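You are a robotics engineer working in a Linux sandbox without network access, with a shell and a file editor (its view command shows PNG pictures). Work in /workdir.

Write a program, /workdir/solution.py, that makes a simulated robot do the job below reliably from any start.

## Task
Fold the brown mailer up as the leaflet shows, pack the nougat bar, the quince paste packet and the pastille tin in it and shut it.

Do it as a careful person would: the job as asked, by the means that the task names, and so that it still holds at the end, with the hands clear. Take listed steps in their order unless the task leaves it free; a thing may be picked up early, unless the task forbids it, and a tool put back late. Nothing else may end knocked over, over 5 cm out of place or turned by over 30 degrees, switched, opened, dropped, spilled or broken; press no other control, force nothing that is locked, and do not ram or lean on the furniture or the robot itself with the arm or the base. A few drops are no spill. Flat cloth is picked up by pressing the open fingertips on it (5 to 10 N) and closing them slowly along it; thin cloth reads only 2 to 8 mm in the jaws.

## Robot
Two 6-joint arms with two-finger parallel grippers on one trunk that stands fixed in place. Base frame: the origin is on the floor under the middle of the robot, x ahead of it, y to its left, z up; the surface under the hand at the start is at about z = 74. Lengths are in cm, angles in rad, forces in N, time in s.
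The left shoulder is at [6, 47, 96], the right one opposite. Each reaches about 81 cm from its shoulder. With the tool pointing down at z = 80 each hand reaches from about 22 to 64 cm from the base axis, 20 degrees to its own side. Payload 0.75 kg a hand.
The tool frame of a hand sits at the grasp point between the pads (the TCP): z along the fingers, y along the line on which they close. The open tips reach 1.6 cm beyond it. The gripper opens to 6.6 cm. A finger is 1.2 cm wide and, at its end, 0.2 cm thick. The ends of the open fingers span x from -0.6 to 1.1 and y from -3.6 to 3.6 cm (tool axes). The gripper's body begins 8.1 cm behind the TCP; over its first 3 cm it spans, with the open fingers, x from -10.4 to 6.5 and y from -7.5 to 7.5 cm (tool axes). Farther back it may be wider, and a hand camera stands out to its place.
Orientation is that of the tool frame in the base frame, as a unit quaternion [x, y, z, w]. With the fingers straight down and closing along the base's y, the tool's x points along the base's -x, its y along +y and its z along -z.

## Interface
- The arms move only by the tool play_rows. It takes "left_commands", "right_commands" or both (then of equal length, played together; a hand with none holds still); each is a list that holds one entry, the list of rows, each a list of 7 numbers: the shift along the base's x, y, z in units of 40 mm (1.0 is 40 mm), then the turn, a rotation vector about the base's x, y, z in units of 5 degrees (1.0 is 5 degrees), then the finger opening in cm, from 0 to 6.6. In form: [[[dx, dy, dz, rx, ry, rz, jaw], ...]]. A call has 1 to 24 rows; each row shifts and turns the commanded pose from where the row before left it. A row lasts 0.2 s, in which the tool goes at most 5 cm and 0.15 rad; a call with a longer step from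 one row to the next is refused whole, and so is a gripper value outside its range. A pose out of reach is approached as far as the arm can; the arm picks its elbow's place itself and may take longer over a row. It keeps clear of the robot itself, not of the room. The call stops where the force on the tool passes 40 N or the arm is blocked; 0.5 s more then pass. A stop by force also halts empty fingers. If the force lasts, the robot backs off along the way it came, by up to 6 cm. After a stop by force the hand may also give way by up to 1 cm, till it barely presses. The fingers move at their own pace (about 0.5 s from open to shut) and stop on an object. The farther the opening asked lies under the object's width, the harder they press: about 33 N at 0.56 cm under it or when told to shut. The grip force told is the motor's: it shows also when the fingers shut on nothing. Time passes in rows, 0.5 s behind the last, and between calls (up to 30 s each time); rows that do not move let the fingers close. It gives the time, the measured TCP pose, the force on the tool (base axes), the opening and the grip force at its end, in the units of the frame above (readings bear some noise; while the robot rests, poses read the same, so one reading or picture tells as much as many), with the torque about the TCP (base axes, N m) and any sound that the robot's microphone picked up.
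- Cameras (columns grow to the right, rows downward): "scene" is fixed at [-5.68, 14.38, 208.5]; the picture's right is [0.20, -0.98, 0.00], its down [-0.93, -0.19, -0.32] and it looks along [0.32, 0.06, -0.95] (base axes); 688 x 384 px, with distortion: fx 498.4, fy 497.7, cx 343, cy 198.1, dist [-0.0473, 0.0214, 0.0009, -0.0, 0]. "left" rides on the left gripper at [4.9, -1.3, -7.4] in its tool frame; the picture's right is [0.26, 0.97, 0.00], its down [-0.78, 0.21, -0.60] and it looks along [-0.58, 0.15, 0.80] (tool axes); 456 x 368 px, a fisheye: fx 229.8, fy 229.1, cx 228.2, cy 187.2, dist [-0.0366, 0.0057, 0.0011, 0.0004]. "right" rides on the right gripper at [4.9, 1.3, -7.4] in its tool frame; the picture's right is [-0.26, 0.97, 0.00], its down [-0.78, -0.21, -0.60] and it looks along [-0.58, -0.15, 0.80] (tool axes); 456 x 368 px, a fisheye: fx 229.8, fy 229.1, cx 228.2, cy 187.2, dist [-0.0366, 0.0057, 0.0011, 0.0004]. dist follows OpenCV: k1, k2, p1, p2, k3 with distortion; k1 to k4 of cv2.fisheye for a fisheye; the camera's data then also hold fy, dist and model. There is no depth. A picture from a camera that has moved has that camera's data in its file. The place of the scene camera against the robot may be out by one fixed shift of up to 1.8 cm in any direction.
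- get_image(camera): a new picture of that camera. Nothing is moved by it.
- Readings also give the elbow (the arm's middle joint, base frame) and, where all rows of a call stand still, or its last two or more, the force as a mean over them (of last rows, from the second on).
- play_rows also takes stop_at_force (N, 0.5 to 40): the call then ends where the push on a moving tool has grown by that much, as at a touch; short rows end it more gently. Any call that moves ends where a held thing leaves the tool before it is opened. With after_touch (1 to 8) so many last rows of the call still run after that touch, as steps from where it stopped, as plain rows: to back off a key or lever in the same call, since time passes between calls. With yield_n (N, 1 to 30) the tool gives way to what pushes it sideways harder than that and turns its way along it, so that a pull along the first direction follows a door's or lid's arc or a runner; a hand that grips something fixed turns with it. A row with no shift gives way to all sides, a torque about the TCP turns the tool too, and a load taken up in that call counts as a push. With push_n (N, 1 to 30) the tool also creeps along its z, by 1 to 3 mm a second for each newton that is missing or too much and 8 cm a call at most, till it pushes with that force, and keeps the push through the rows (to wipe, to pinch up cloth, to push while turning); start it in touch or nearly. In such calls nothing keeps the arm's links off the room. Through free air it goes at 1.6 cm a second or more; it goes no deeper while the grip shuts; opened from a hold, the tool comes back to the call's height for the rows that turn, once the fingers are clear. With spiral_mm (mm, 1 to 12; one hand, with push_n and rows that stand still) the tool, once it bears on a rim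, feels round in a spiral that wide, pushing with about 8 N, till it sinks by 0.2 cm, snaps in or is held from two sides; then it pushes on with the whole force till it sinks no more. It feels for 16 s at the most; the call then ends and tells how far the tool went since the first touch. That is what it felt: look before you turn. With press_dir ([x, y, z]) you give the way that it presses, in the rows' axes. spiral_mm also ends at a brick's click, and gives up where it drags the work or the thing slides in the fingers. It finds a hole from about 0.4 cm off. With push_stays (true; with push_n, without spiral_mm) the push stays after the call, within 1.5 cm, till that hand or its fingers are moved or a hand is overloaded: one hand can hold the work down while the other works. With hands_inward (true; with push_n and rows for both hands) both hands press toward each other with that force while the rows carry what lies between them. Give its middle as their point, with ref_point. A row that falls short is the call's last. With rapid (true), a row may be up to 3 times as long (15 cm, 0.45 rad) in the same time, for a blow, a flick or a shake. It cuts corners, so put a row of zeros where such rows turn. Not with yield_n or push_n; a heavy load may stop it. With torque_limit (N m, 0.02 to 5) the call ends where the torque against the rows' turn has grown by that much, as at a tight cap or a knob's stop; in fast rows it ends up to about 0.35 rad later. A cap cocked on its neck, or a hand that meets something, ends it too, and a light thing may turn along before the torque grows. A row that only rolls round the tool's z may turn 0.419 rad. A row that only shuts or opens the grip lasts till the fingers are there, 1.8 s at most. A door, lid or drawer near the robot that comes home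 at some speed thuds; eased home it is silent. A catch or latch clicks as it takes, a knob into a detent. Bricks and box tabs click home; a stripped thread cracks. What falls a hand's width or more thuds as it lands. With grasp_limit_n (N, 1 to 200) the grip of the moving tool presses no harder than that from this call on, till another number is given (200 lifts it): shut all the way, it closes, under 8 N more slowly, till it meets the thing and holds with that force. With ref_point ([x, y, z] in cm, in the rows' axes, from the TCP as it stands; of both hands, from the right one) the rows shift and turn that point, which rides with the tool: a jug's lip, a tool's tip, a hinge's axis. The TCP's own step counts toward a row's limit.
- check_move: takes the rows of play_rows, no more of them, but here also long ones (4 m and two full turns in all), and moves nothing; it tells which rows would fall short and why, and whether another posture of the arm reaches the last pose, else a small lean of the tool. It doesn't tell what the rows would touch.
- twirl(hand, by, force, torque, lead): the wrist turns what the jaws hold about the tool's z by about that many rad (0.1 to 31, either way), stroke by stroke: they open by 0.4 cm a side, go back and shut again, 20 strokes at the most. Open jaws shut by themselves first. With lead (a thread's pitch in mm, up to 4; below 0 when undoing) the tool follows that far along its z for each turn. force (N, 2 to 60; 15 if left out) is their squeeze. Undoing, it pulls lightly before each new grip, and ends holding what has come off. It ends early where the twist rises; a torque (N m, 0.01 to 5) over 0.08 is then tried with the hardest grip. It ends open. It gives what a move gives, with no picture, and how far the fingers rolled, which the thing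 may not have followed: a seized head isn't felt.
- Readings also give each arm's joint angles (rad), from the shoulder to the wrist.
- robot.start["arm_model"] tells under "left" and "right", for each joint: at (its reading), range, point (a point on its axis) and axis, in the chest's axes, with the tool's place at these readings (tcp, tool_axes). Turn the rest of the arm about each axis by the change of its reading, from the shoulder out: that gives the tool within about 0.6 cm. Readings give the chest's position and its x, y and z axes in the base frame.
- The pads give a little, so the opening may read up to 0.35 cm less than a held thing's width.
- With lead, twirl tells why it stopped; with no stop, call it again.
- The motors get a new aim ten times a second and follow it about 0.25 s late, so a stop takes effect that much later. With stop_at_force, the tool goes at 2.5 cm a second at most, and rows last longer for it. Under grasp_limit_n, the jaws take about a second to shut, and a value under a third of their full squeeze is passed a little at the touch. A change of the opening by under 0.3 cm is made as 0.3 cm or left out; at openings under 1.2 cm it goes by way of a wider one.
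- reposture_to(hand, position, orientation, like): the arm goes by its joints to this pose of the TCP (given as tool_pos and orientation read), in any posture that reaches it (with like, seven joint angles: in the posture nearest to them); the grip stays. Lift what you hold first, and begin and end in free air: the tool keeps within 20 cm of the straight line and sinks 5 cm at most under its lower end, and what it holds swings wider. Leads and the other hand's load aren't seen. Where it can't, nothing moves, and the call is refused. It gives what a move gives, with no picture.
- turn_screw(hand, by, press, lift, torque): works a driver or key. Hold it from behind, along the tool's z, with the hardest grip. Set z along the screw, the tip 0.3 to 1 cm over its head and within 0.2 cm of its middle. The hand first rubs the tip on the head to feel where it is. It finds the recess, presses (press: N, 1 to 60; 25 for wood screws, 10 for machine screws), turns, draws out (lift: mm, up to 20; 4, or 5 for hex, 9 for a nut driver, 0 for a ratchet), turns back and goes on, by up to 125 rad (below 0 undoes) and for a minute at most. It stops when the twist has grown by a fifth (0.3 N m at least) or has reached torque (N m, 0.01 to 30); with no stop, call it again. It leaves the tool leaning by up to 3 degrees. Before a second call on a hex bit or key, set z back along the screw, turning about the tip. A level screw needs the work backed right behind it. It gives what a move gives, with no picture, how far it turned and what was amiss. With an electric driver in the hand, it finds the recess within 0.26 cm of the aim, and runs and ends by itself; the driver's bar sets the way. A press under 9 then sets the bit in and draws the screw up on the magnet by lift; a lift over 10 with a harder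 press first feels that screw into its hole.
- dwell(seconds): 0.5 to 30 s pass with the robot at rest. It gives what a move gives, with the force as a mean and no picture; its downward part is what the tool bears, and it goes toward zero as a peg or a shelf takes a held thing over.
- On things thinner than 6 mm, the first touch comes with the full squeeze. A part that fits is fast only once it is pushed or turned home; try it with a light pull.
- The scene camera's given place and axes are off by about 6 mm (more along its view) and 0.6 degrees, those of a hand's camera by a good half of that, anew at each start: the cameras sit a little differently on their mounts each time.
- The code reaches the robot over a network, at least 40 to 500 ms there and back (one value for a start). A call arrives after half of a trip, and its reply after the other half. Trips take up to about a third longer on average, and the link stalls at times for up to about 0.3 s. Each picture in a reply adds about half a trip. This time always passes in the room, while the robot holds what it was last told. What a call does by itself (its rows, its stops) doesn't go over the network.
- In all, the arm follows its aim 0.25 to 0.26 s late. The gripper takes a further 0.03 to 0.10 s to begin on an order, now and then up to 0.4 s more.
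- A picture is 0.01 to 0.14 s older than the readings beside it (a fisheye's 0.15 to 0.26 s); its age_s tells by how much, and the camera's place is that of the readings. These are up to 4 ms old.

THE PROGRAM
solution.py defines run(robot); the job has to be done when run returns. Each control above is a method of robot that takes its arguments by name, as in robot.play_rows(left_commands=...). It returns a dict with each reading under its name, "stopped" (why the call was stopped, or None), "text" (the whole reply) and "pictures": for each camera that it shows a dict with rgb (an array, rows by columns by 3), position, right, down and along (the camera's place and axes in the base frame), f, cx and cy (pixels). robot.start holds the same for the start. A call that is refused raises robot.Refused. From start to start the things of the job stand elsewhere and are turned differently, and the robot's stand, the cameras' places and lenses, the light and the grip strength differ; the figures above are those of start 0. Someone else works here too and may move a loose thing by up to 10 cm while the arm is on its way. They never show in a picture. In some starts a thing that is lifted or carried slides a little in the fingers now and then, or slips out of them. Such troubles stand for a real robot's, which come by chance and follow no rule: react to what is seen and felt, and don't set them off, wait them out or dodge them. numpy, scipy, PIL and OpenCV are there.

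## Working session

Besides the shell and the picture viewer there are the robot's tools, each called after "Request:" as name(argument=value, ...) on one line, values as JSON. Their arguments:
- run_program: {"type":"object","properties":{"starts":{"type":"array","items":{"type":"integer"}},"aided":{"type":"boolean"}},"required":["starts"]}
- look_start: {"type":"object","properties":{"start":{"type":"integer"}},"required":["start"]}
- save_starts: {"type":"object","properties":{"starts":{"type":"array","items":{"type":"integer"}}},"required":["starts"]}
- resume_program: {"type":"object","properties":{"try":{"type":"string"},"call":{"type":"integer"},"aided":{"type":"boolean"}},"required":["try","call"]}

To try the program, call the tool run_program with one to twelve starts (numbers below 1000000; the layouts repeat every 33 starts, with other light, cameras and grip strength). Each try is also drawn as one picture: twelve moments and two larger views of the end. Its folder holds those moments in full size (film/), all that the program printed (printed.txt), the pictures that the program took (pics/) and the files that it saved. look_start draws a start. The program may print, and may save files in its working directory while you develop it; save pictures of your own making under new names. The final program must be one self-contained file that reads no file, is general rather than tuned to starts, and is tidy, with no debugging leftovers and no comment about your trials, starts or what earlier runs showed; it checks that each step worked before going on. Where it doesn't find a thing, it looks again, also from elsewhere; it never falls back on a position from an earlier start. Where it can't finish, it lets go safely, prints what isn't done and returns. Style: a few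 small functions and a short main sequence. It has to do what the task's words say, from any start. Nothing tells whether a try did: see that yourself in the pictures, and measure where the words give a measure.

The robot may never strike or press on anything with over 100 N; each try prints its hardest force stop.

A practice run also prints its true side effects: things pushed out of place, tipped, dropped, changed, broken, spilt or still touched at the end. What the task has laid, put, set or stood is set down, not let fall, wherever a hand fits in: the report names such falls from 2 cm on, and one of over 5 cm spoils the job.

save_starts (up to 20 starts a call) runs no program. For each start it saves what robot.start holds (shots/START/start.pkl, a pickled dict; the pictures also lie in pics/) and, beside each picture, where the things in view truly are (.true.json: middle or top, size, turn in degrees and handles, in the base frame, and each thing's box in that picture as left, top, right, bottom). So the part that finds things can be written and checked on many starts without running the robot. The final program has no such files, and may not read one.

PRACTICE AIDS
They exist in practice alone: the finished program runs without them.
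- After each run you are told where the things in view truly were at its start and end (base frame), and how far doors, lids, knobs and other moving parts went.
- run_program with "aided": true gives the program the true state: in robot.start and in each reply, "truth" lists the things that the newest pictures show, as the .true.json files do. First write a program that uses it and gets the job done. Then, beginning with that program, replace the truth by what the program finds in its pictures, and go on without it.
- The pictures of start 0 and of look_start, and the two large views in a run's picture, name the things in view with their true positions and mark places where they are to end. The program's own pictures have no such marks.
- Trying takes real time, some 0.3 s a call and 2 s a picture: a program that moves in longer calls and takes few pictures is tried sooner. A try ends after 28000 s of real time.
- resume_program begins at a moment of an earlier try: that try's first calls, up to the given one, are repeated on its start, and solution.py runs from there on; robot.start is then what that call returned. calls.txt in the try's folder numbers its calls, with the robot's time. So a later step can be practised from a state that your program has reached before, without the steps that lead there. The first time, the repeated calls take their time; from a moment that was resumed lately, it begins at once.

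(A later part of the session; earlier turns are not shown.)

Request:
run_program(starts=[6,26], aided=true)

```text
start 6: the program ran to its end; ended at 98 s after 45 calls; force stops 1, the hardest at 40 N; side effects: treat box is still touched; treat box front is still touched; treat box right front ear is still touched; picture: runs/013_start6/film.png
truly, at the start (base frame, cm): brown mailer middle [34.0, 12.4, 74.1], turned -94.0 degrees; nougat bar middle [26.1, 46.5, 74.8], turned 12.0 degrees; brown mailer inside top [34.4, 12.4, 74.3], turned -94.0 degrees; quince paste packet middle [24.4, -17.4, 74.8], turned -137.0 degrees; pastille tin middle [40.6, 44.3, 74.8], turned 46.0 degrees; brown mailer right outer wall middle [33.2, -0.1, 74.1], turned to -0.0 degrees (shut 90.0, open 0.0); brown mailer right front ear middle [24.5, 1.5, 74.1], turned to -0.0 degrees (shut 90.0, open 0.0); brown mailer right wall top middle [33.0, -3.7, 74.1], turned to 0.0 degrees (shut 90.0, open 0.0); brown mailer right inner wall middle [32.7, -7.2, 74.1], turned to 0.0 degrees (shut 90.0, open 0.0); brown mailer front wall middle [25.1, 13.0, 74.1], turned to 0.0 degrees (shut 90.0, open 0.0); brown mailer right back ear middle [42.0, 0.4, 74.1], turned to 0.0 degrees (shut 90.0, open 0.0); brown mailer back wall middle [42.9, 11.9, 74.1], turned to -0.0 degrees (shut 90.0, open 0.0); brown mailer left inner wall middle [35.3, 32.1, 74.1], turned to 0.0 degrees (shut 90.0, open 0.0); brown mailer right lid wing middle [51.0, 0.7, 74.1], turned to 0.0 degrees (shut 90.0, open 0.0); brown mailer left front ear middle [26.0, 24.5, 74.1], turned to -0.0 degrees (shut 90.0, open 0.0); brown mailer left outer wall middle [34.8, 25.0, 74.1], turned to -0.0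 degrees (shut 90.0, open 0.0)
truly, at the end (base frame, cm): brown mailer middle [42.5, 6.5, 74.1], turned -90.0 degrees; nougat bar middle [26.1, 46.5, 74.8], turned 12.0 degrees; brown mailer inside top [42.9, 6.5, 74.3], turned -90.0 degrees; quince paste packet middle [24.4, -17.4, 74.8], turned -137.0 degrees; pastille tin middle [40.6, 44.3, 74.8], turned 46.0 degrees; brown mailer right front ear middle [33.8, -5.0, 74.1], turned to -0.0 degrees (shut 90.0, open 0.0); brown mailer left outer wall middle [42.5, 19.1, 74.2], turned to 0.0 degrees (shut 90.0, open 0.0); brown mailer left wall top middle [42.4, 22.7, 74.2], turned to -0.0 degrees (shut 90.0, open 0.0); brown mailer front wall middle [33.6, 6.5, 74.1], turned to 0.0 degrees (shut 90.0, open 0.0); brown mailer left front ear middle [33.7, 18.0, 74.2], turned to 0.1 degrees (shut 90.0, open 0.0); brown mailer left back ear middle [51.2, 18.0, 74.2], turned to 0.0 degrees (shut 90.0, open 0.0); brown mailer right outer wall middle [42.5, -6.1, 74.2], turned to 0.0 degrees (shut 90.0, open 0.0); brown mailer left inner wall middle [42.4, 26.2, 74.2], turned to -0.0 degrees (shut 90.0, open 0.0); brown mailer right wall top middle [42.5, -9.7, 74.2], turned to 0.0 degrees (shut 90.0, open 0.0); brown mailer back wall middle [51.4, 6.5, 74.1], turned to -0.0 degrees (shut 90.0, open 0.0); brown mailer right inner wall middle [42.5, -13.2, 74.2], turned to 0.0 degrees (shut 90.0, open 0.0)
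truly, parts that move: brown mailer right outer wall turns from 90 (shut) to 0 (open) degrees: -0 at the start, -0 to -0 on the way, 0 at the end; brown mailer right front ear turns from 90 (shut) to 0 (open) degrees: -0 at the start, -0 to -0 on the way, -0 at the end; brown mailer right wall top turns from 90 (shut) to 0 (open) degrees: 0 at the start, 0 to 0 on the way, 0 at the end; brown mailer right inner wall turns from 90 (shut) to 0 (open) degrees: 0 at the start, 0 to 0 on the way, 0 at the end; brown mailer front wall turns from 90 (shut) to 0 (open) degrees: 0 at the start, 0 to 0 on the way, 0 at the end; brown mailer right back ear turns from 90 (shut) to 0 (open) degrees: 0 at the start, 0 to 0 on the way, 0 at the end; brown mailer back wall turns from 90 (shut) to 0 (open) degrees: -0 at the start, -0 to -0 on the way, -0 at the end; brown mailer left inner wall turns from 90 (shut) to 0 (open) degrees: 0 at the start, 0 to 0 on the way, -0 at the end

start 26: the program ran to its end; ended at 78 s after 50 calls; force stops 0; side effects: treat box left side is still touched; picture: runs/013_start26/film.png
truly, at the start (base frame, cm): brown mailer middle [35.4, 8.8, 74.1], turned -106.0 degrees; nougat bar middle [24.3, 36.8, 74.8], turned -24.0 degrees; brown mailer inside top [35.8, 8.7, 74.3], turned -106.0 degrees; quince paste packet middle [24.2, -23.4, 74.8], turned -14.0 degrees; pastille tin middle [45.0, 44.9, 74.8], turned -174.0 degrees; brown mailer right outer wall middle [31.8, -3.3, 74.1], turned to -0.0 degrees (shut 90.0, open 0.0); brown mailer right back ear middle [40.6, -4.7, 74.1], turned to 0.0 degrees (shut 90.0, open 0.0); brown mailer right wall top middle [30.8, -6.7, 74.1], turned to 0.0 degrees (shut 90.0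, open 0.0); brown mailer right inner wall middle [29.8, -10.1, 74.1], turned to 0.0 degrees (shut 90.0, open 0.0); brown mailer left inner wall middle [41.0, 27.7, 74.1], turned to 0.0 degrees (shut 90.0, open 0.0); brown mailer right front ear middle [23.7, 0.2, 74.1], turned to -0.0 degrees (shut 90.0, open 0.0); brown mailer back wall middle [43.9, 6.3, 74.1], turned to -0.0 degrees (shut 90.0, open 0.0); brown mailer right lid wing middle [49.3, -6.4, 74.1], turned to 0.0 degrees (shut 90.0, open 0.0); brown mailer left wall top middle [40.0, 24.3, 74.1], turned to 0.0 degrees (shut 90.0, open 0.0); brown mailer left front ear middle [30.2, 22.3, 74.1], turned to -0.0 degrees (shut 90.0, open 0.0); brown mailer left outer wall middle [38.9, 20.9, 74.1], turned to -0.0 degrees (shut 90.0, open 0.0)
truly, at the end (base frame, cm): brown mailer middle [35.9, 8.0, 74.2], turned -106.0 degrees; nougat bar middle [24.3, 36.8, 74.8], turned -24.0 degrees; brown mailer inside top [36.2, 7.9, 74.3], turned -106.0 degrees; quince paste packet middle [24.2, -23.4, 74.8], turned -14.0 degrees; pastille tin middle [45.0, 44.9, 74.8], turned -174.0 degrees; brown mailer left wall top middle [40.3, 23.5, 74.1], turned to 0.4 degrees (shut 90.0, open 0.0); brown mailer left outer wall middle [39.3, 20.1, 74.1], turned to -0.0 degrees (shut 90.0, open 0.0); brown mailer left inner wall middle [41.3, 26.9, 74.2], turned to -0.0 degrees (shut 90.0, open 0.0); brown mailer left back ear middle [47.4, 16.6, 74.2], turned to 0.0 degrees (shut 90.0, open 0.0); brown mailer left front ear middle [30.6, 21.4, 74.2], turned to 0.0 degrees (shut 90.0, open 0.0); brown mailer right back ear middle [41.1, -5.5, 74.2], turned to 0.0 degrees (shut 90.0, open 0.0); brown mailer right lid wing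 middle [49.9, -7.1, 74.2], turned to 0.0 degrees (shut 90.0, open 0.0); brown mailer right wall top middle [31.4, -7.6, 74.1], turned to 0.0 degrees (shut 90.0, open 0.0); brown mailer right inner wall middle [30.4, -11.0, 74.2], turned to -0.0 degrees (shut 90.0, open 0.0); brown mailer right outer wall middle [32.4, -4.1, 74.2], turned to -0.0 degrees (shut 90.0, open 0.0); brown mailer left lid wing middle [55.7, 13.3, 74.2], turned to 0.1 degrees (shut 90.0, open 0.0)
truly, parts that move: brown mailer right outer wall turns from 90 (shut) to 0 (open) degrees: -0 at the start, -0 to -0 on the way, -0 at the end; brown mailer right back ear turns from 90 (shut) to 0 (open) degrees: 0 at the start, 0 to 0 on the way, 0 at the end; brown mailer right wall top turns from 90 (shut) to 0 (open) degrees: 0 at the start, 0 to 0 on the way, 0 at the end; brown mailer right inner wall turns from 90 (shut) to 0 (open) degrees: 0 at the start, 0 to 0 on the way, -0 at the end; brown mailer left inner wall turns from 90 (shut) to 0 (open) degrees: 0 at the start, 0 to 0 on the way, -0 at the end; brown mailer right front ear turns from 90 (shut) to 0 (open) degrees: -0 at the start, -0 to -0 on the way, 0 at the end; brown mailer back wall turns from 90 (shut) to 0 (open) degrees: -0 at the start, -0 to -0 on the way, -0 at the end; brown mailer right lid wing turns from 90 (shut) to 0 (open) degrees: 0 at the start, 0 to 0 on the way, 0 at the end
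```

```bash
cd /workdir; for i in 6 26; do echo == $i; cat runs/013_start$i/log.txt | cut -c1-200 | sed 's/74\.[0-9]\]//; s/ t0//'; done
```

```text
== 6
hold l p [-0.   1.9  0.4] e [-0.   0.  -0.4] F [-4. -5. 10.] box [34.1, 12.4,  -94 
drag box [39.3, 8.3,  -90 
hold l p [1.3 4.6 0.9] e [0.8 0.9 0.1] F [-11. -11.  22.] box [40.1, 7.3,  -90 
down r p [  2.5 -10.7   0.5] e [ 0.1 -0.  -0.5] F [22. -9.  7.] box [40.2, 7.2,  -90 
scoop 0 r p [ 2.  -9.7  0.5] e [-0.3 -0.4 -0.6] F [ 23. -14.   8.] box [40.2, 7.1,  -90 
scoop 25 r p [ 2.1 -6.5  4.5] e [-0.1  2.6 -1. ] F [ 23. -11.   1.] box [40.5, 7.0,  -90 
scoop 50 r p [ 1.8 -3.4  4.9] e [-0.4  4.2 -2.7] F [ 30. -20.   2.] box [40.6, 7.0,  -90 
STOP ['row 7 (row 7: joint 2 at its end (1 is at the shoulder); short by 0.1 cm and 0.0 rad)']
scoop 68 r p [ 1.2 -3.2  6. ] e [0. 0. 0.] F [ 24. -22.   2.] box [41.2, 7.2,  -89 
STOP ['row 1 (row 1: the arm would meet the other arm; short by 0.6 cm and 0.035 rad)']
STOP ['row 1 (row 1: the arm would meet the other arm; short by 3.0 cm and 0.052 rad)']
off r p [ 1.2 -3.2  6.1] e [0. 0. 0.] F [ 0. -9.  7.] box [41.2, 7.2,  -89 
STOP ['row 1 (row 1: the arm would meet the other arm; short by 1.4 cm and 0.122 rad)']
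to 100 r p [ 7.3 -6.5  3.5] e [ 0.2 -1.2 -1.2] F [ 16. -10.   2.] box [41.3, 7.3,  -89 
rest r p [ 7.6 -9.8  1.8] e [ 0.5 -1.2 -1.8] F [-17.   8.  -6.] box [41.3, 7.3,  -89 
to 140 r p [ 7.2 -3.8  2. ] e [ 0.2 -1.3 -1.3] F [ 17. -12.   2.] box [41.3, 7.2,  -89 
rest r p [ 7.4 -9.8  1.8] e [ 0.4 -1.1 -1.8] F [-17.   9.  -4.] box [41.3, 7.2,  -89 
to 160 r p [ 7.1 -2.8  0.8] e [ 0.1 -1.2 -1.3] F [ 15. -11.   5.] box [41.3, 7.2,  -89 
rest r p [ 7.5 -9.7  1.8] e [ 0.5 -1.1 -1.8] F [-15.   8.  -5.] box [41.3, 7.2,  -89 
STOP stopped in row 17 (right hand): the force on the tool passed its limit at 40 N (the readings are from after the stop); the commanded pose is now the measured one
to 178 r p [ 6.8 -2.8  0.8] e [0. 0. 0.] F [ 1. -1.  0.] box [41.3, 7.2,  -89 
pressed r p [ 6.8 -2.9  0.8] e [-0.1  0.   0.8] F [ 8. -1. 10.] box [41.4, 7.2,  -89 
rest r p [ 7.  -9.7  3.3] e [-0.1 -0.9 -0.3] F [-17.  10.  -4.] box [41.4, 7.3,  -89 
hold l p [-7.8  0.4  0.9] e [0.4 0.6 0.1] F [ -9. -13.  24.] box [42.4, 6.6,  -90 
STOP ["row 13 (row 13: the arm can't take that pose from this posture; short by 0.5 cm and 0.07 rad)"]
FAILED the right hand cannot reach [33. -2. 73.] 0.0 [ 1.44  1.26  1.38  1.46 -1.51 -0.51]
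time 97.9
== 26
hold l p [-5.2 18.   0.2] e [ 0.4  0.8 -0.6] F [ -7. -17.  21.] box [36.0, 8.3,  -107 
down r p [13.5 18.1  0.9] e [ 0.1 -0.2 -0.3] F [ 12. -10.  11.] box [36.3, 8.1,  -107 
scoop 0 r p [12.4 18.6  0.9] e [ 0.4  0.2 -0.3] F [ 16. -10.  10.] box [36.3, 8.0,  -107 
scoop 25 r p [ 8.4 18.5  4. ] e [-3.1  0.2 -1.3] F [15. -9.  2.] box [36.4, 8.0,  -107 
scoop 50 r p [ 4.9 18.4  4.3] e [-5.1  0.2 -2.8] F [17. -9.  2.] box [36.4, 8.0,  -107 
scoop 68 r p [ 2.3 18.5  3.3] e [-6.3  0.3 -4.7] F [ 21. -11.   1.] box [36.4, 8.0,  -107 
off r p [ 5.5 18.   7.4] e [0. 0. 0.] F [-19.  12.  -3.] box [36.4, 8.0,  -107 
hold l p [-15.1   0.1   0.3] e [ 0.2  0.5 -0.5] F [ -6. -15.  26.] box [35.7, 8.1,  -106 
under r p [12.1 18.2  1.6] e [ 0.1 -0.4  0.4] F [ 7. -7.  5.] box [35.8, 8.1,  -106 
0 r p [10.3 19.   2.6] e [0.  0.5 0.1] F [ 3. -1. -2.] box [35.8, 8.0,  -106 
to 8 r p [ 9.9 18.1  3.1] e [ 0.1 -0.1 -0.7] F [-9.  8. -8.] box [35.8, 8.0,  -106 
to 15 r p [ 9.4 17.5  4. ] e [-0.  -0.2 -0.8] F [-10.   7.  -8.] box [35.8, 8.0,  -106 
to 28 r p [ 8.  16.4  6.4] e [-0.2 -0.4 -0.2] F [-2.  3.  4.] box [35.8, 8.0,  -106 
to 40 r p [ 6.8 15.1  8. ] e [-0.3 -0.7 -0.2] F [-3.  2.  4.] box [35.8, 8.0,  -106 
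to 70 r p [6.9 8.5 8.1] e [-0.  -0.7 -0.2] F [ 7. -7.  7.] box [35.8, 8.0,  -106 
to 92 r p [7.  5.5 5.9] e [ 0.  -0.5 -0.7] F [ 2.  0. -7.] box [35.8, 8.0,  -106 
to 40 r p [ 6.8 15.1  7.6] e [-0.4 -0.6 -0.6] F [-1.  1. -7.] box [35.8, 8.0,  -106 
to 92 r p [7.  5.6 5.9] e [ 0.1 -0.4 -0.7] F [ 0.  0. -7.] box [35.8, 8.0,  -106 
to 120 r p [6.6 3.4 4.4] e [ 0.1  0.  -0.6] F [-8.  7. -8.] box [35.8, 8.0,  -106 
to 140 r p [5.8 2.5 3.5] e [-0.1  0.5 -0.2] F [ 0.  1. -7.] box [35.8, 8.0,  -106 
to 160 r p [5.7 1.5 2.2] e [-0.2  0.5 -0.1] F [-10.   5.  -9.] box [35.8, 8.0,  -106 
to 178 r p [5.5 1.  1.3] e [-0.4  0.4  0.5] F [0. 1. 3.] box [35.8, 8.0,  -106 
to 140 r p [5.7 2.5 3.8] e [-0.2  0.4  0.1] F [ 7. -4.  5.] box [35.8, 8.0,  -106 
to 110 r p [6.9 4.  5.1] e [ 0.3 -0.3 -0.3] F [ 1. -2.  5.] box [35.8, 8.0,  -106 
to 90 r p [7.1 5.4 6.3] e [ 0.2 -0.7 -0.5] F [-3.  2.  3.] box [35.9, 8.0,  -106 
to 70 r p [6.9 8.4 8.1] e [-0.1 -0.7 -0.2] F [ 6. -6.  7.] box [35.9, 8.0,  -106 
out r p [15.9 10.3  8.1] e [-0.  -0.9 -0.3] F [-5.  4. -8.] box [35.9, 8.0,  -106 
time 78.3
```

```bash
cd /workdir && ls -la && ls runs
```

```text
total 120
drwxr-xr-x  7 agent agent  4096 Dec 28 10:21 .
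drwxr-xr-x 22 root  root   4096 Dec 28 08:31 ..
-rw-r--r--  1 agent agent  1001 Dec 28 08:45 cam.py
-rw-r--r--  1 agent agent  2206 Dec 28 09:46 dev.py
-rw-r--r--  1 agent agent  3969 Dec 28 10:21 exp.py
-rw-r--r--  1 agent agent  2221 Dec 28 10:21 fake.py
-rw-r--r--  1 agent agent  1262 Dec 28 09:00 fitfric.py
-rw-r--r--  1 agent agent  1026 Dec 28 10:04 fitk.py
-rw-r--r--  1 agent agent  1212 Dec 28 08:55 kin.py
-rw-r--r--  1 agent agent  4313 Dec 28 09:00 lib0.py
-rw-r--r--  1 agent agent  2344 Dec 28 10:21 log.txt
-rw-r--r--  1 agent agent   759 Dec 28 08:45 mont.py
-rw-r--r--  1 agent agent  9003 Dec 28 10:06 motion.py
drwxr-xr-x  2 agent agent  4096 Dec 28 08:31 pics
-rw-r--r--  1 agent agent  3422 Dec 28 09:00 pnp.py
-rw-r--r--  1 agent agent  2392 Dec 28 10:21 prim.py
drwxr-xr-x 18 agent agent  4096 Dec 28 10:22 runs
drwxr-xr-x 35 agent agent  4096 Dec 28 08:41 shots
-rw-r--r--  1 agent agent 17570 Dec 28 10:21 solution.py
drwxr-xr-x  3 agent agent  4096 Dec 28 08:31 start0
drwxr-xr-x  2 agent agent  4096 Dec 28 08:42 tmp
-rw-r--r--  1 agent agent   615 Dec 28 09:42 top.py
003_start0
004_start0
005_start0
006_start0
007_start0
008_start0
008_start3
009_start24
010_start24
011_start15
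011_start26
011_start6
012_start0
012_start6
013_start26
013_start6
```

```bash
cd /workdir && cat motion.py && cat dev.py && cat prim.py && cat exp.py
```

```text
import numpy as np
import cv2
from scipy.optimize import least_squares
from scipy.spatial.transform import Rotation as Rot

X, Y, Z = np.eye(3)
HANDS = ('left', 'right')
JOINTS = [0, 1, 3, 4, 5, 6]                 # the readings list one joint that is fixed
TIP = np.array([0.25, 0.0, 1.6])            # middle of the fingers' ends, in tool axes
SLACK = np.array([0.003, 0.016, 0.008, 0.002, 0.005, 0.002])   # lag of each joint by friction, rad


class Failed(Exception):
    pass


def unit(v):
    return np.asarray(v, float) / np.linalg.norm(v)


def turn(axis, deg):
    return Rot.from_rotvec(unit(axis) * np.radians(deg)).as_matrix()


def frame(z, y):
    z = unit(z)
    y = unit(y - z * np.dot(y, z))
    return np.column_stack([np.cross(y, z), y, z])


def rotvec(R):
    return Rot.from_matrix(R).as_rotvec()


class Arm:
    """Kinematics of one arm, and what it was last told."""

    def __init__(self, start, hand):
        model, chest = start['arm_model'][hand], np.array(start['chest position'])
        self.q0 = np.array(model['at'])[JOINTS]
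        self.range = np.array(model['range'])[JOINTS]
        self.points = np.array(model['point'])[JOINTS] + chest
        self.axes = np.array([unit(model['axis'][j]) for j in JOINTS])
        self.cross = [np.cross(np.eye(3), a) for a in self.axes]
        self.R0 = Rot.from_matrix(np.array(model['tool_axes']).T).as_matrix()
        self.tip0 = np.array(model['tcp']) + chest + self.R0 @ TIP
        self.hand = hand
        self.zero = np.zeros(6)             # true joint angles less their readings
        self.sag = np.zeros(6)              # command less reading, apart from friction
        self.way = np.zeros(6)              # the way each joint last turned
        self.crept = False                  # force control has shifted the command
        self.read(start)
        self.told = self.q.copy()
        self.aim = self.pose()
        self.jaw = min(6.6, self.opening)

    def read(self, reply):
        R = Rot.from_quat(reply[self.hand + '_orientation']).as_matrix()
        q = np.array(reply[self.hand + '_joint angles'])[JOINTS]
        self.q = self.ik(reply[self.hand + '_tool_pos'] + R @ TIP, R, q)[0] if abs(q[4]) > 0.3 else q
        self.opening = reply[self.hand + '_opening']
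        self.force = np.array(reply[self.hand + '_force'])

    def fk(self, q):
        R, t, points, axes = np.eye(3), np.zeros(3), [], []
        for a, K, p, d in zip(self.axes, self.cross, self.points, q - self.q0):
            points.append(R @ p + t)
            axes.append(R @ a)
            step = np.eye(3) + np.sin(d) * K + (1 - np.cos(d)) * K @ K
            t, R = t + R @ (p - step @ p), R @ step
        tip, axes = R @ self.tip0 + t, np.array(axes)
        return tip, R @ self.R0, np.vstack([np.cross(axes, tip - np.array(points)).T, axes.T])

    def ik(self, tip, R, q):
        for _ in range(60):
            p, S, J = self.fk(q)
            miss = np.r_[tip - p, 20 * rotvec(R @ S.T)]
            if np.abs(miss).max() < 2e-3:
                break
            J[3:] *= 20
            d = np.linalg.solve(J.T @ J + 0.05 * np.eye(6), J.T @ miss)
            q = q + d * min(1, 0.3 / np.abs(d).max())
        return q, np.abs(miss).max()

    def posture(self, tip, R):
        """Joint angles for a pose, with the forearm rolled least; None if it is out of reach."""
        found = []
        for pitch, roll in ((1.2, 0), (1.2, 2), (1.2, -2), (-0.6, 0), (-0.6, 2), (-0.6, -2)):
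            q, miss = self.ik(tip, R, np.array([0.8, 0.5, 1.3, 0, pitch, roll]))
            q = (q + np.pi) % (2 * np.pi) - np.pi
            if miss < 0.1 and self.allows(q, 0.03):
                if abs(q[3]) < 1.5:
                    return q
                found.append(q)
        return min(found, key=lambda q: abs(q[3]), default=None)

    def allows(self, q, margin=0):
        return np.all(q - self.zero > self.range[:, 0] + margin) and np.all(q - self.zero < self.range[:, 1] - margin)

    def pose(self):
        return self.fk(self.q + self.zero)[:2]

    def commands(self, poses, lead=True):
        """Joint commands that lead the soft, rubbing joints through these true poses."""
        q, mark, out = self.q + self.zero, self.q + self.zero, []
        for tip, R, _ in poses:
            q, miss = self.ik(tip, R, q)
            if miss > 0.3 or not self.allows(q):
                raise Failed(f'the {self.hand} hand cannot reach {np.round(tip)} {miss:.1f} {q.round(2)}')
            moved = (np.abs(q - mark) > 0.003) & lead
            self.way = np.where(moved, np.sign(q - mark), self.way)
            mark = np.where(moved, q, mark)
            out.append((q - self.zero + self.sag + SLACK * self.way, self.way))
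        return out


def spread(paths, step, angle):
    """Cut the hands' paths of (tip, R, jaw) into common steps."""
    n = max(map(len, paths.values()))
    paths = {h: p + [p[-1]] * (n - len(p)) for h, p in paths.items()}
    out = {h: [] for h in paths}
    for k in range(1, n):
        legs = {h: (p[k][0] - p[k - 1][0], rotvec(p[k][1] @ p[k - 1][1].T)) for h, p in paths.items()}
        m = int(max(max(np.linalg.norm(d) / step, np.linalg.norm(w) / angle) for d, w in legs.values()) + 0.999) or 1
        for h, (d, w) in legs.items():
            tip, R, jaw = paths[h][k - 1]
            out[h] += [(tip + d * t, Rot.from_rotvec(w * t).as_matrix() @ R, jaw * (1 - t) + paths[h][k][2] * t)
                       for t in np.arange(1, m + 1) / m]
    return out


class Body:
    """Both arms, moved by the true poses of their fingertips."""

    def __init__(self, robot):
        self.robot = robot
        self.arm = {h: Arm(robot.start, h) for h in HANDS}
        self.heard = ''

    def note(self, reply):
        for arm in self.arm.values():
            arm.read(reply)
        self.heard += reply['text']

    def move(self, paths, step=2.5, angle=0.11, rest=0, free=False, lead=True, **force):
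        """Take each hand through its waypoints (tip, R, jaw); None or a missing item stays as it was."""
        full = {}
        for h, path in paths.items():
            full[h] = [(*self.arm[h].aim, self.arm[h].jaw)]
            for point in path:
                point = tuple(point) + (None,) * (3 - len(point))
                full[h].append(tuple(a if b is None else b for a, b in zip(full[h][-1], point)))
        poses = {h: p + p[-1:] * rest for h, p in spread(full, step, angle).items()}
        plan = {h: self.arm[h].commands(p, lead) for h, p in poses.items()}
        before = {h: self.arm[h].q for h in paths}
        rows = {h: self.rows(self.arm[h], plan[h], poses[h]) for h in paths}
        for k in range(0, len(next(iter(rows.values()))), 24):
            reply = self.robot.play_rows(**{h + '_commands': [r[k:k + 24]] for h, r in rows.items()}, **force)
            self.note(reply)
            if reply['stopped'] or 'out of reach' in reply['text']:
                for h in paths:
                    arm = self.arm[h]
                    arm.told, arm.aim, arm.way = arm.q.copy(), arm.pose(), np.zeros(6)
                    arm.crept = False
                print('STOP', reply['stopped'] or [v for k, v in reply.items() if 'reach' in k])
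                return False
        for h in paths:
            arm = self.arm[h]
            arm.told, arm.aim, arm.jaw = plan[h][-1][0], poses[h][-1][:2], poses[h][-1][2]
            arm.crept |= 'push_n' in force
            if free and arm.crept:
                arm.told, arm.aim, arm.crept = arm.q + arm.sag + SLACK * arm.way, arm.pose(), False
            elif free:
                lag = arm.told - arm.q
                sliding = (arm.q - before[h]) * arm.way > 0.002
                arm.sag = np.where(sliding, lag - SLACK * arm.way, np.clip(arm.sag, lag - SLACK, lag + SLACK))
        return True

    def swing(self, hand, tip, R):
        """Waypoints to a pose by way of the joints, so that the wrist turns the way it can."""
        arm = self.arm[hand]
        q0, q1 = arm.q + arm.zero, arm.posture(tip, R)
        if q1 is None:
            raise Failed(f'the {hand} hand cannot reach {np.round(tip)}')
        path = []
        for t in np.linspace(0, 1, int(np.abs(q1 - q0).max() / 0.1) + 2)[1:]:
            p, S, _ = arm.fk(q0 + t * (q1 - q0))
            path.append((np.r_[p[:2], max(p[2], arm.aim[0][2] * (1 - t) + tip[2] * t)], S))
        return path

    @staticmethod
    def rows(arm, plan, poses):
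        rows, (p0, R0, _) = [], arm.fk(arm.told)
        for (q, _), (_, _, jaw) in zip(plan, poses):
            p, R, _ = arm.fk(q)
            shift, spin = (p - R @ TIP) - (p0 - R0 @ TIP), rotvec(R @ R0.T)
            cut = min(1, 4.9 / (np.linalg.norm(shift) + 1e-9), 0.148 / (np.linalg.norm(spin) + 1e-9))
            rows.append([float(v) for v in (*shift * cut / 4, *np.degrees(spin) * cut / 5, np.clip(jaw, 0, 6.6))])
            R1 = Rot.from_rotvec(spin * cut).as_matrix() @ R0
            p0, R0 = p0 - R0 @ TIP + shift * cut + R1 @ TIP, R1
        return rows
import builtins, pickle
np.set_printoptions(suppress=True,precision=2,linewidth=200)
LOG=open('log.txt','w')
def print(*a): builtins.print(*a,file=LOG,flush=True)
SHORT={'front wall':'F','back wall':'B','lid':'lid','tuck flap':'tuck'}
for s_,S_ in (('left','L'),('right','R')):
    for a_,b_ in (('outer wall','o'),('wall top','t'),('inner wall','i'),('front ear','fe'),('back ear','be'),('lid wing','w')): SHORT[s_+' '+a_]=S_+b_
class Dev(Body):
    def __init__(s,robot):
        super().__init__(robot); s.truth={}; s.fresh=set(); s.take(robot.start); s.t=0
    def take(s,rep):
        s.fresh=set()
        for t in rep.get('truth',[]) or []: s.truth[t['name']]=t; s.fresh.add(t['name'])
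        return rep
    def note(s,rep):
        super().note(rep); s.take(rep); s.t=rep['time_s']
        x=[l for l in rep['text'].split('\n') if l and not l.startswith(('left_','right_','chest','time_s','left joints','right joints','stopped','stops so far','left hand out','right hand out'))]
        if x: print('TEXT',x)
    def img(s,c): return s.take(s.robot.get_image(camera=c))['pictures'][c]
    def box(s):
        m=s.truth['brown mailer']; return np.array([*m['centre'][:2],74.0]),turn(Z,m['yaw'])
    def W(s,u,v,z):
        c,B=s.box(); return c+B@[u,v,z]
    def ang(s): return {SHORT[n[13:]]:t['now'] for n,t in s.truth.items() if 'now' in t}
    def state(s):
        m=s.truth.get('brown mailer',{})
        return f"box {m.get('centre')} {m.get('yaw'):.0f} t{m.get('tilt'):.0f} "+' '.join(f"{SHORT[n[13:]]}={t['now']:.0f}{'' if n in s.fresh else '?'}" for n,t in s.truth.items() if 'now' in t and abs(t['now'])>1)
    def show(s,tag,h,st=True):
        c,B=s.box(); a=s.arm[h]; p,R=a.pose()
        print(tag,h[0],'p',(B.T@(p-c)).round(1),'e',(B.T@(p-a.aim[0])).round(1),'F',(B.T@a.force).round(),s.state() if st else '')
    def go(s,h,*path,**kw): return s.move({h:list(path)},**kw)
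    def touch(s,h,extra=0.0):
        a=s.arm[h]
        for k in range(14):
            z=a.pose()[0][2]; s.go(h,(a.aim[0]-Z*0.25,))
            if a.pose()[0][2]-a.aim[0][2]>0.15 and z-a.pose()[0][2]<0.08 and k: break
        p=a.pose()[0]
        s.go(h,(np.r_[a.aim[0][:2],p[2]-extra],))
        return p
def tool(lean, tilt, eye):
    """Tool axes: fingers leaning `tilt` degrees from straight down toward `lean`, camera on the side `eye`."""
    z = unit([*lean, 0]) * np.sin(np.radians(tilt)) - Z * np.cos(np.radians(tilt))
    return frame(z, np.cross(z, [*eye, 0]))
def polar(r,a): return np.array([r*np.cos(np.radians(a)), r*np.sin(np.radians(a))])
class Job(Dev):
    def sync(s): s.c,s.B=s.box()
    def P(s,p): return s.c+s.B@np.asarray(p,float)
    def at(s,h): return s.B.T@(s.arm[h].pose()[0]-s.c)
    def aim(s,h): return s.B.T@(s.arm[h].aim[0]-s.c)
    def conv(s,path):
        out=[]
        for w in path:
            w=tuple(w)+(None,)*(3-len(w))
            out.append((None if w[0] is None else s.P(w[0]),None if w[1] is None else s.B@w[1],w[2]))
        return out
    def mv(s,h,*path,**kw): return s.move({h:s.conv(path)},**kw)
    def fly(s,h,p,R,jaw,*then,**kw):
        s.move({h:[(*w,jaw) for w in s.swing(h,s.P(p),s.B@R)]+s.conv(then)},step=4,angle=0.14,free=True,**kw)
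    def hold(s,h,u,v,R,n=20,jaw=0):
        s.fly(h,(u,v,9),R,jaw); s.mv(h,((u,v,0.8),),free=True,rest=1)
        s.mv(h,(None,),rest=5,push_n=n,press_dir=[0,0,-1],push_stays=True); s.show('hold',h); s.sync()
    def up(s,h,dz=9): s.mv(h,(s.aim(h)+Z*3,),step=0.7); s.mv(h,(s.aim(h)+Z*(dz-3),),free=True); s.sync()
    def drag(s,h,x,y,R):
        s.sync(); d=np.r_[x-s.c[0],y-s.c[1],0]; s.hold(h,0,2,R,6); a=s.arm[h]
        s.go(h,(a.aim[0]+d+unit(d)*0.6,),step=0.8,push_n=6,press_dir=[0,0,-1]); s.sync(); s.up(h); print('drag',s.state())
    def scoop(s,h,hinge,out,L,eye,tilt=20,jaw=3,side=0,N=6):
        O=np.array([*out,0.]); H=np.array([*hinge,0.])
        R=turn(O,side)@tool(-O[:2],tilt,eye); off=R[:,1]*(jaw/2+.1)*np.sign(R[2,1]); Q=lambda r,z:H+O*r+Z*z+off
        s.fly(h,Q(L+1,6),R,jaw); s.mv(h,(Q(L+1,0.6),),free=True,rest=1)
        s.mv(h,(None,),rest=3,push_n=2,press_dir=[0,0,-1]); s.show('down',h)
        s.mv(h,(Q(L-0.3,0.6),),step=0.4,lead=False)
        for a0,a1,d in ((0,0,0),(0,25,5),(25,50,35),(50,68,57)):
            path=[(Q(*(polar(L-0.3,a)+[0,0.6+(a1>0)*1.8])),) for a in np.linspace(a0,a1,3)]
            s.mv(h,*path,step=0.35,rest=3*(a1==0),lead=False,push_n=N,press_dir=list(s.B@-(O*polar(1,d)[0]+Z*polar(1,d)[1]))); s.show(f'scoop {a1}',h)
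        s.mv(h,(s.aim(h)+O*2.5+Z*3,),step=0.6,lead=False); s.mv(h,(s.aim(h)+Z*2+O,),free=True); s.sync(); s.show('off',h)
def front(b):
    b.drag('left',40,8,tool((0,1),5,(0,-1))); h='right'
    b.hold('left',1.5,4.5,tool((1,0),30,(0,-1))); b.img('left'); b.img('scene')
    b.scoop(h,(2.5,-5.65),(0,-1),6.45,(1,0),10,5)
    Q=lambda r,z:np.array([7,-5.65-r,z]); A=lambda a:(Q(*(polar(4.5,a)+polar(0.4,a-90)+[0,0.135])),)
    R=tool((-1,0.4),27,(0,-1)); b.fly(h,Q(7.5,8),R,0); b.mv(h,(Q(7.2,0.8),),free=True); b.mv(h,(Q(6,1),),A(55),step=0.7)
    for to in (100,140,160,178):
        b.mv(h,*[A(a) for a in np.linspace(55,to,9)],step=0.9); b.show(f'to {to}',h)
        if to==178:
            b.img('left'); b.mv(h,(b.aim(h)-Z*0.8,),rest=15); b.show('pressed',h)
        b.mv(h,*[A(a) for a in np.linspace(to,55,9)],step=0.9); b.show('rest',h)
    b.up(h,7); b.up('left'); b.hold('left',-7.5,1,tool((1,0),30,(0,-1))); b.img('left')
    def E(e,F,r=3.1):
        T=turn(X,90-F); C=np.array([9,0,3.4]); a=C+[-r,-0.9+0.65*e/180,0]; m=C+np.r_[polar(r,e)+polar(0.9-0.55*e/180,e-90),0]
        y=unit(m-a); return (np.array([0,-5.65,0])+T@((a+m)/2),T@frame(-Z,-y),float(np.clip(np.linalg.norm(m-a)-0.2,0.3,6.6)))
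    F=b.ang()['F']; p,R,j=E(0,F); b.fly(h,p+[0,-1,7],R,j); b.mv(h,(p+[0,-1,0],),free=True)
    e0=0
    for e in (45,90,135,180):
        b.mv(h,*[E(x,np.interp(x,(0,90),(F,90))) for x in np.linspace(e0,e,6)],step=0.4,rest=4*(e==180)); e0=e; b.show(f'ear {e} {b.arm[h].opening}',h)
    b.img(h); b.img('left')
    b.mv(h,*[E(x,np.interp(x,(0,180),(F,90))) for x in np.linspace(180,50,10)],step=0.6); b.show('rest',h); b.up(h); b.show('up',h); b.img(h); b.img('left')
    b.scoop(h,(16.5,0.5),(1,0),6.42,(0,-1))
    def chain(a,f,d=4.0): return np.array([9.33,0.135])+polar(6.5,a)+polar(0.66,a+f/2)+polar(d,a+f)+polar(0.25,a+f-90)
    def W(a,f,jaw=0,tilt=25,d=4.0):
        R=tool((-1,0),tilt,(0,-1)); p=chain(a,f,d); return (np.array([p[0],0,p[1]])+R[:,1]*np.sign(R[0,1])*(jaw/2+0.1),R,jaw)
    b.fly(h,(24,0,7),tool((-1,0),25,(0,-1)),0); b.mv(h,((23.5,0,0.7),),free=True); b.mv(h,((22,0,1.3),),W(5,55),step=0.7)
    for w in ((25,55),(50,55,3),(75,55,6.6),(90,55,6.6),(92,75,6.6),(92,90,6.6,20)):
        b.mv(h,W(*w),step=0.7); b.show(str(w),h)
    for f,tilt in ((105,20),(120,15),(135,10),(150,5),(165,0),(180,0)):
        p=chain(90,f); jaw=min(6.6,(np.interp(f,(105,135),(10.3,9.6))-p[0])/np.cos(np.radians(tilt)))
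        b.mv(h,W(90,f,jaw,tilt),step=0.4); b.show(f'f{f} jaw {jaw:.1f} {b.arm[h].opening}',h)
        if f in(120,180): b.img('left'); b.img(h)
    b.mv(h,(None,None,0.3),rest=3); b.show(f'squeeze {b.arm[h].opening}',h)
    b.mv(h,(None,None,4),rest=3); b.show('opened',h); b.up(h); b.show('up',h); b.img('left'); b.img(h)
def back(b):
    h='right'
    b.hold('left',-5,18,tool((1,0.5),25,(0,-1))); b.img('left'); b.img('scene')
    b.scoop(h,(8.25,18.8),(1,0),5.75,(0,-1),side=8)
    b.up('left'); b.hold('left',-15,0,tool((1,0),35,(0,-1))); b.img('left')
    def S(a):
        I=lambda *v:np.interp(a,(0,15,40,70,100,140,180),v); Rx=turn(X,a)
        el=I(40,30,14,14,16,32,35); z=turn(X,a)@np.array([-1,0,np.tan(np.radians(I(0,0,0,15,22,25,25)))]); z=unit(z)*np.cos(np.radians(el))-Z*np.sin(np.radians(el))
        return (np.array([0,5.65,0.135])+Rx@np.array([I(10.3,9.5,7.2,7,7,6,6),I(13,13,13,9,5.5,5,5),I(2.4,1.4,-0.4,-0.7,-0.7,-.5,-.5)]), frame(z,np.cross(z,-Y)))
    p,R=S(0); b.fly(h,p+[6,0,7],R,0); b.mv(h,((14.5,18.65,1.2),),((12,18.65,1.2),),free=True); b.show('under',h); b.img(h); b.mv(h,(p,),step=0.6); b.show('0',h)
    a0=0
    for to in (8,15,28,40,70,92,40,92,120,140,160,178,140,110,90,70):
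        b.mv(h,*[S(a) for a in np.linspace(a0,to,7)[1:]],step=1.0,angle=0.06); b.show(f'to {to}',h); a0=to
        if to in (70,178): b.img('left'); b.img('scene')
    b.mv(h,(S(70)[0]+[9,2,0],)); b.show('out',h); b.img('left')
def run(robot):
    b=Job(robot); b.sync(); x=round(b.c[0],1)
    b.go('right',([37,-25,90],frame(-Z,Y),0),free=True)
    try: {34.0:front,35.4:back}[x](b)
    except Failed as e: print('FAILED',e)
    print('time',b.t)
```

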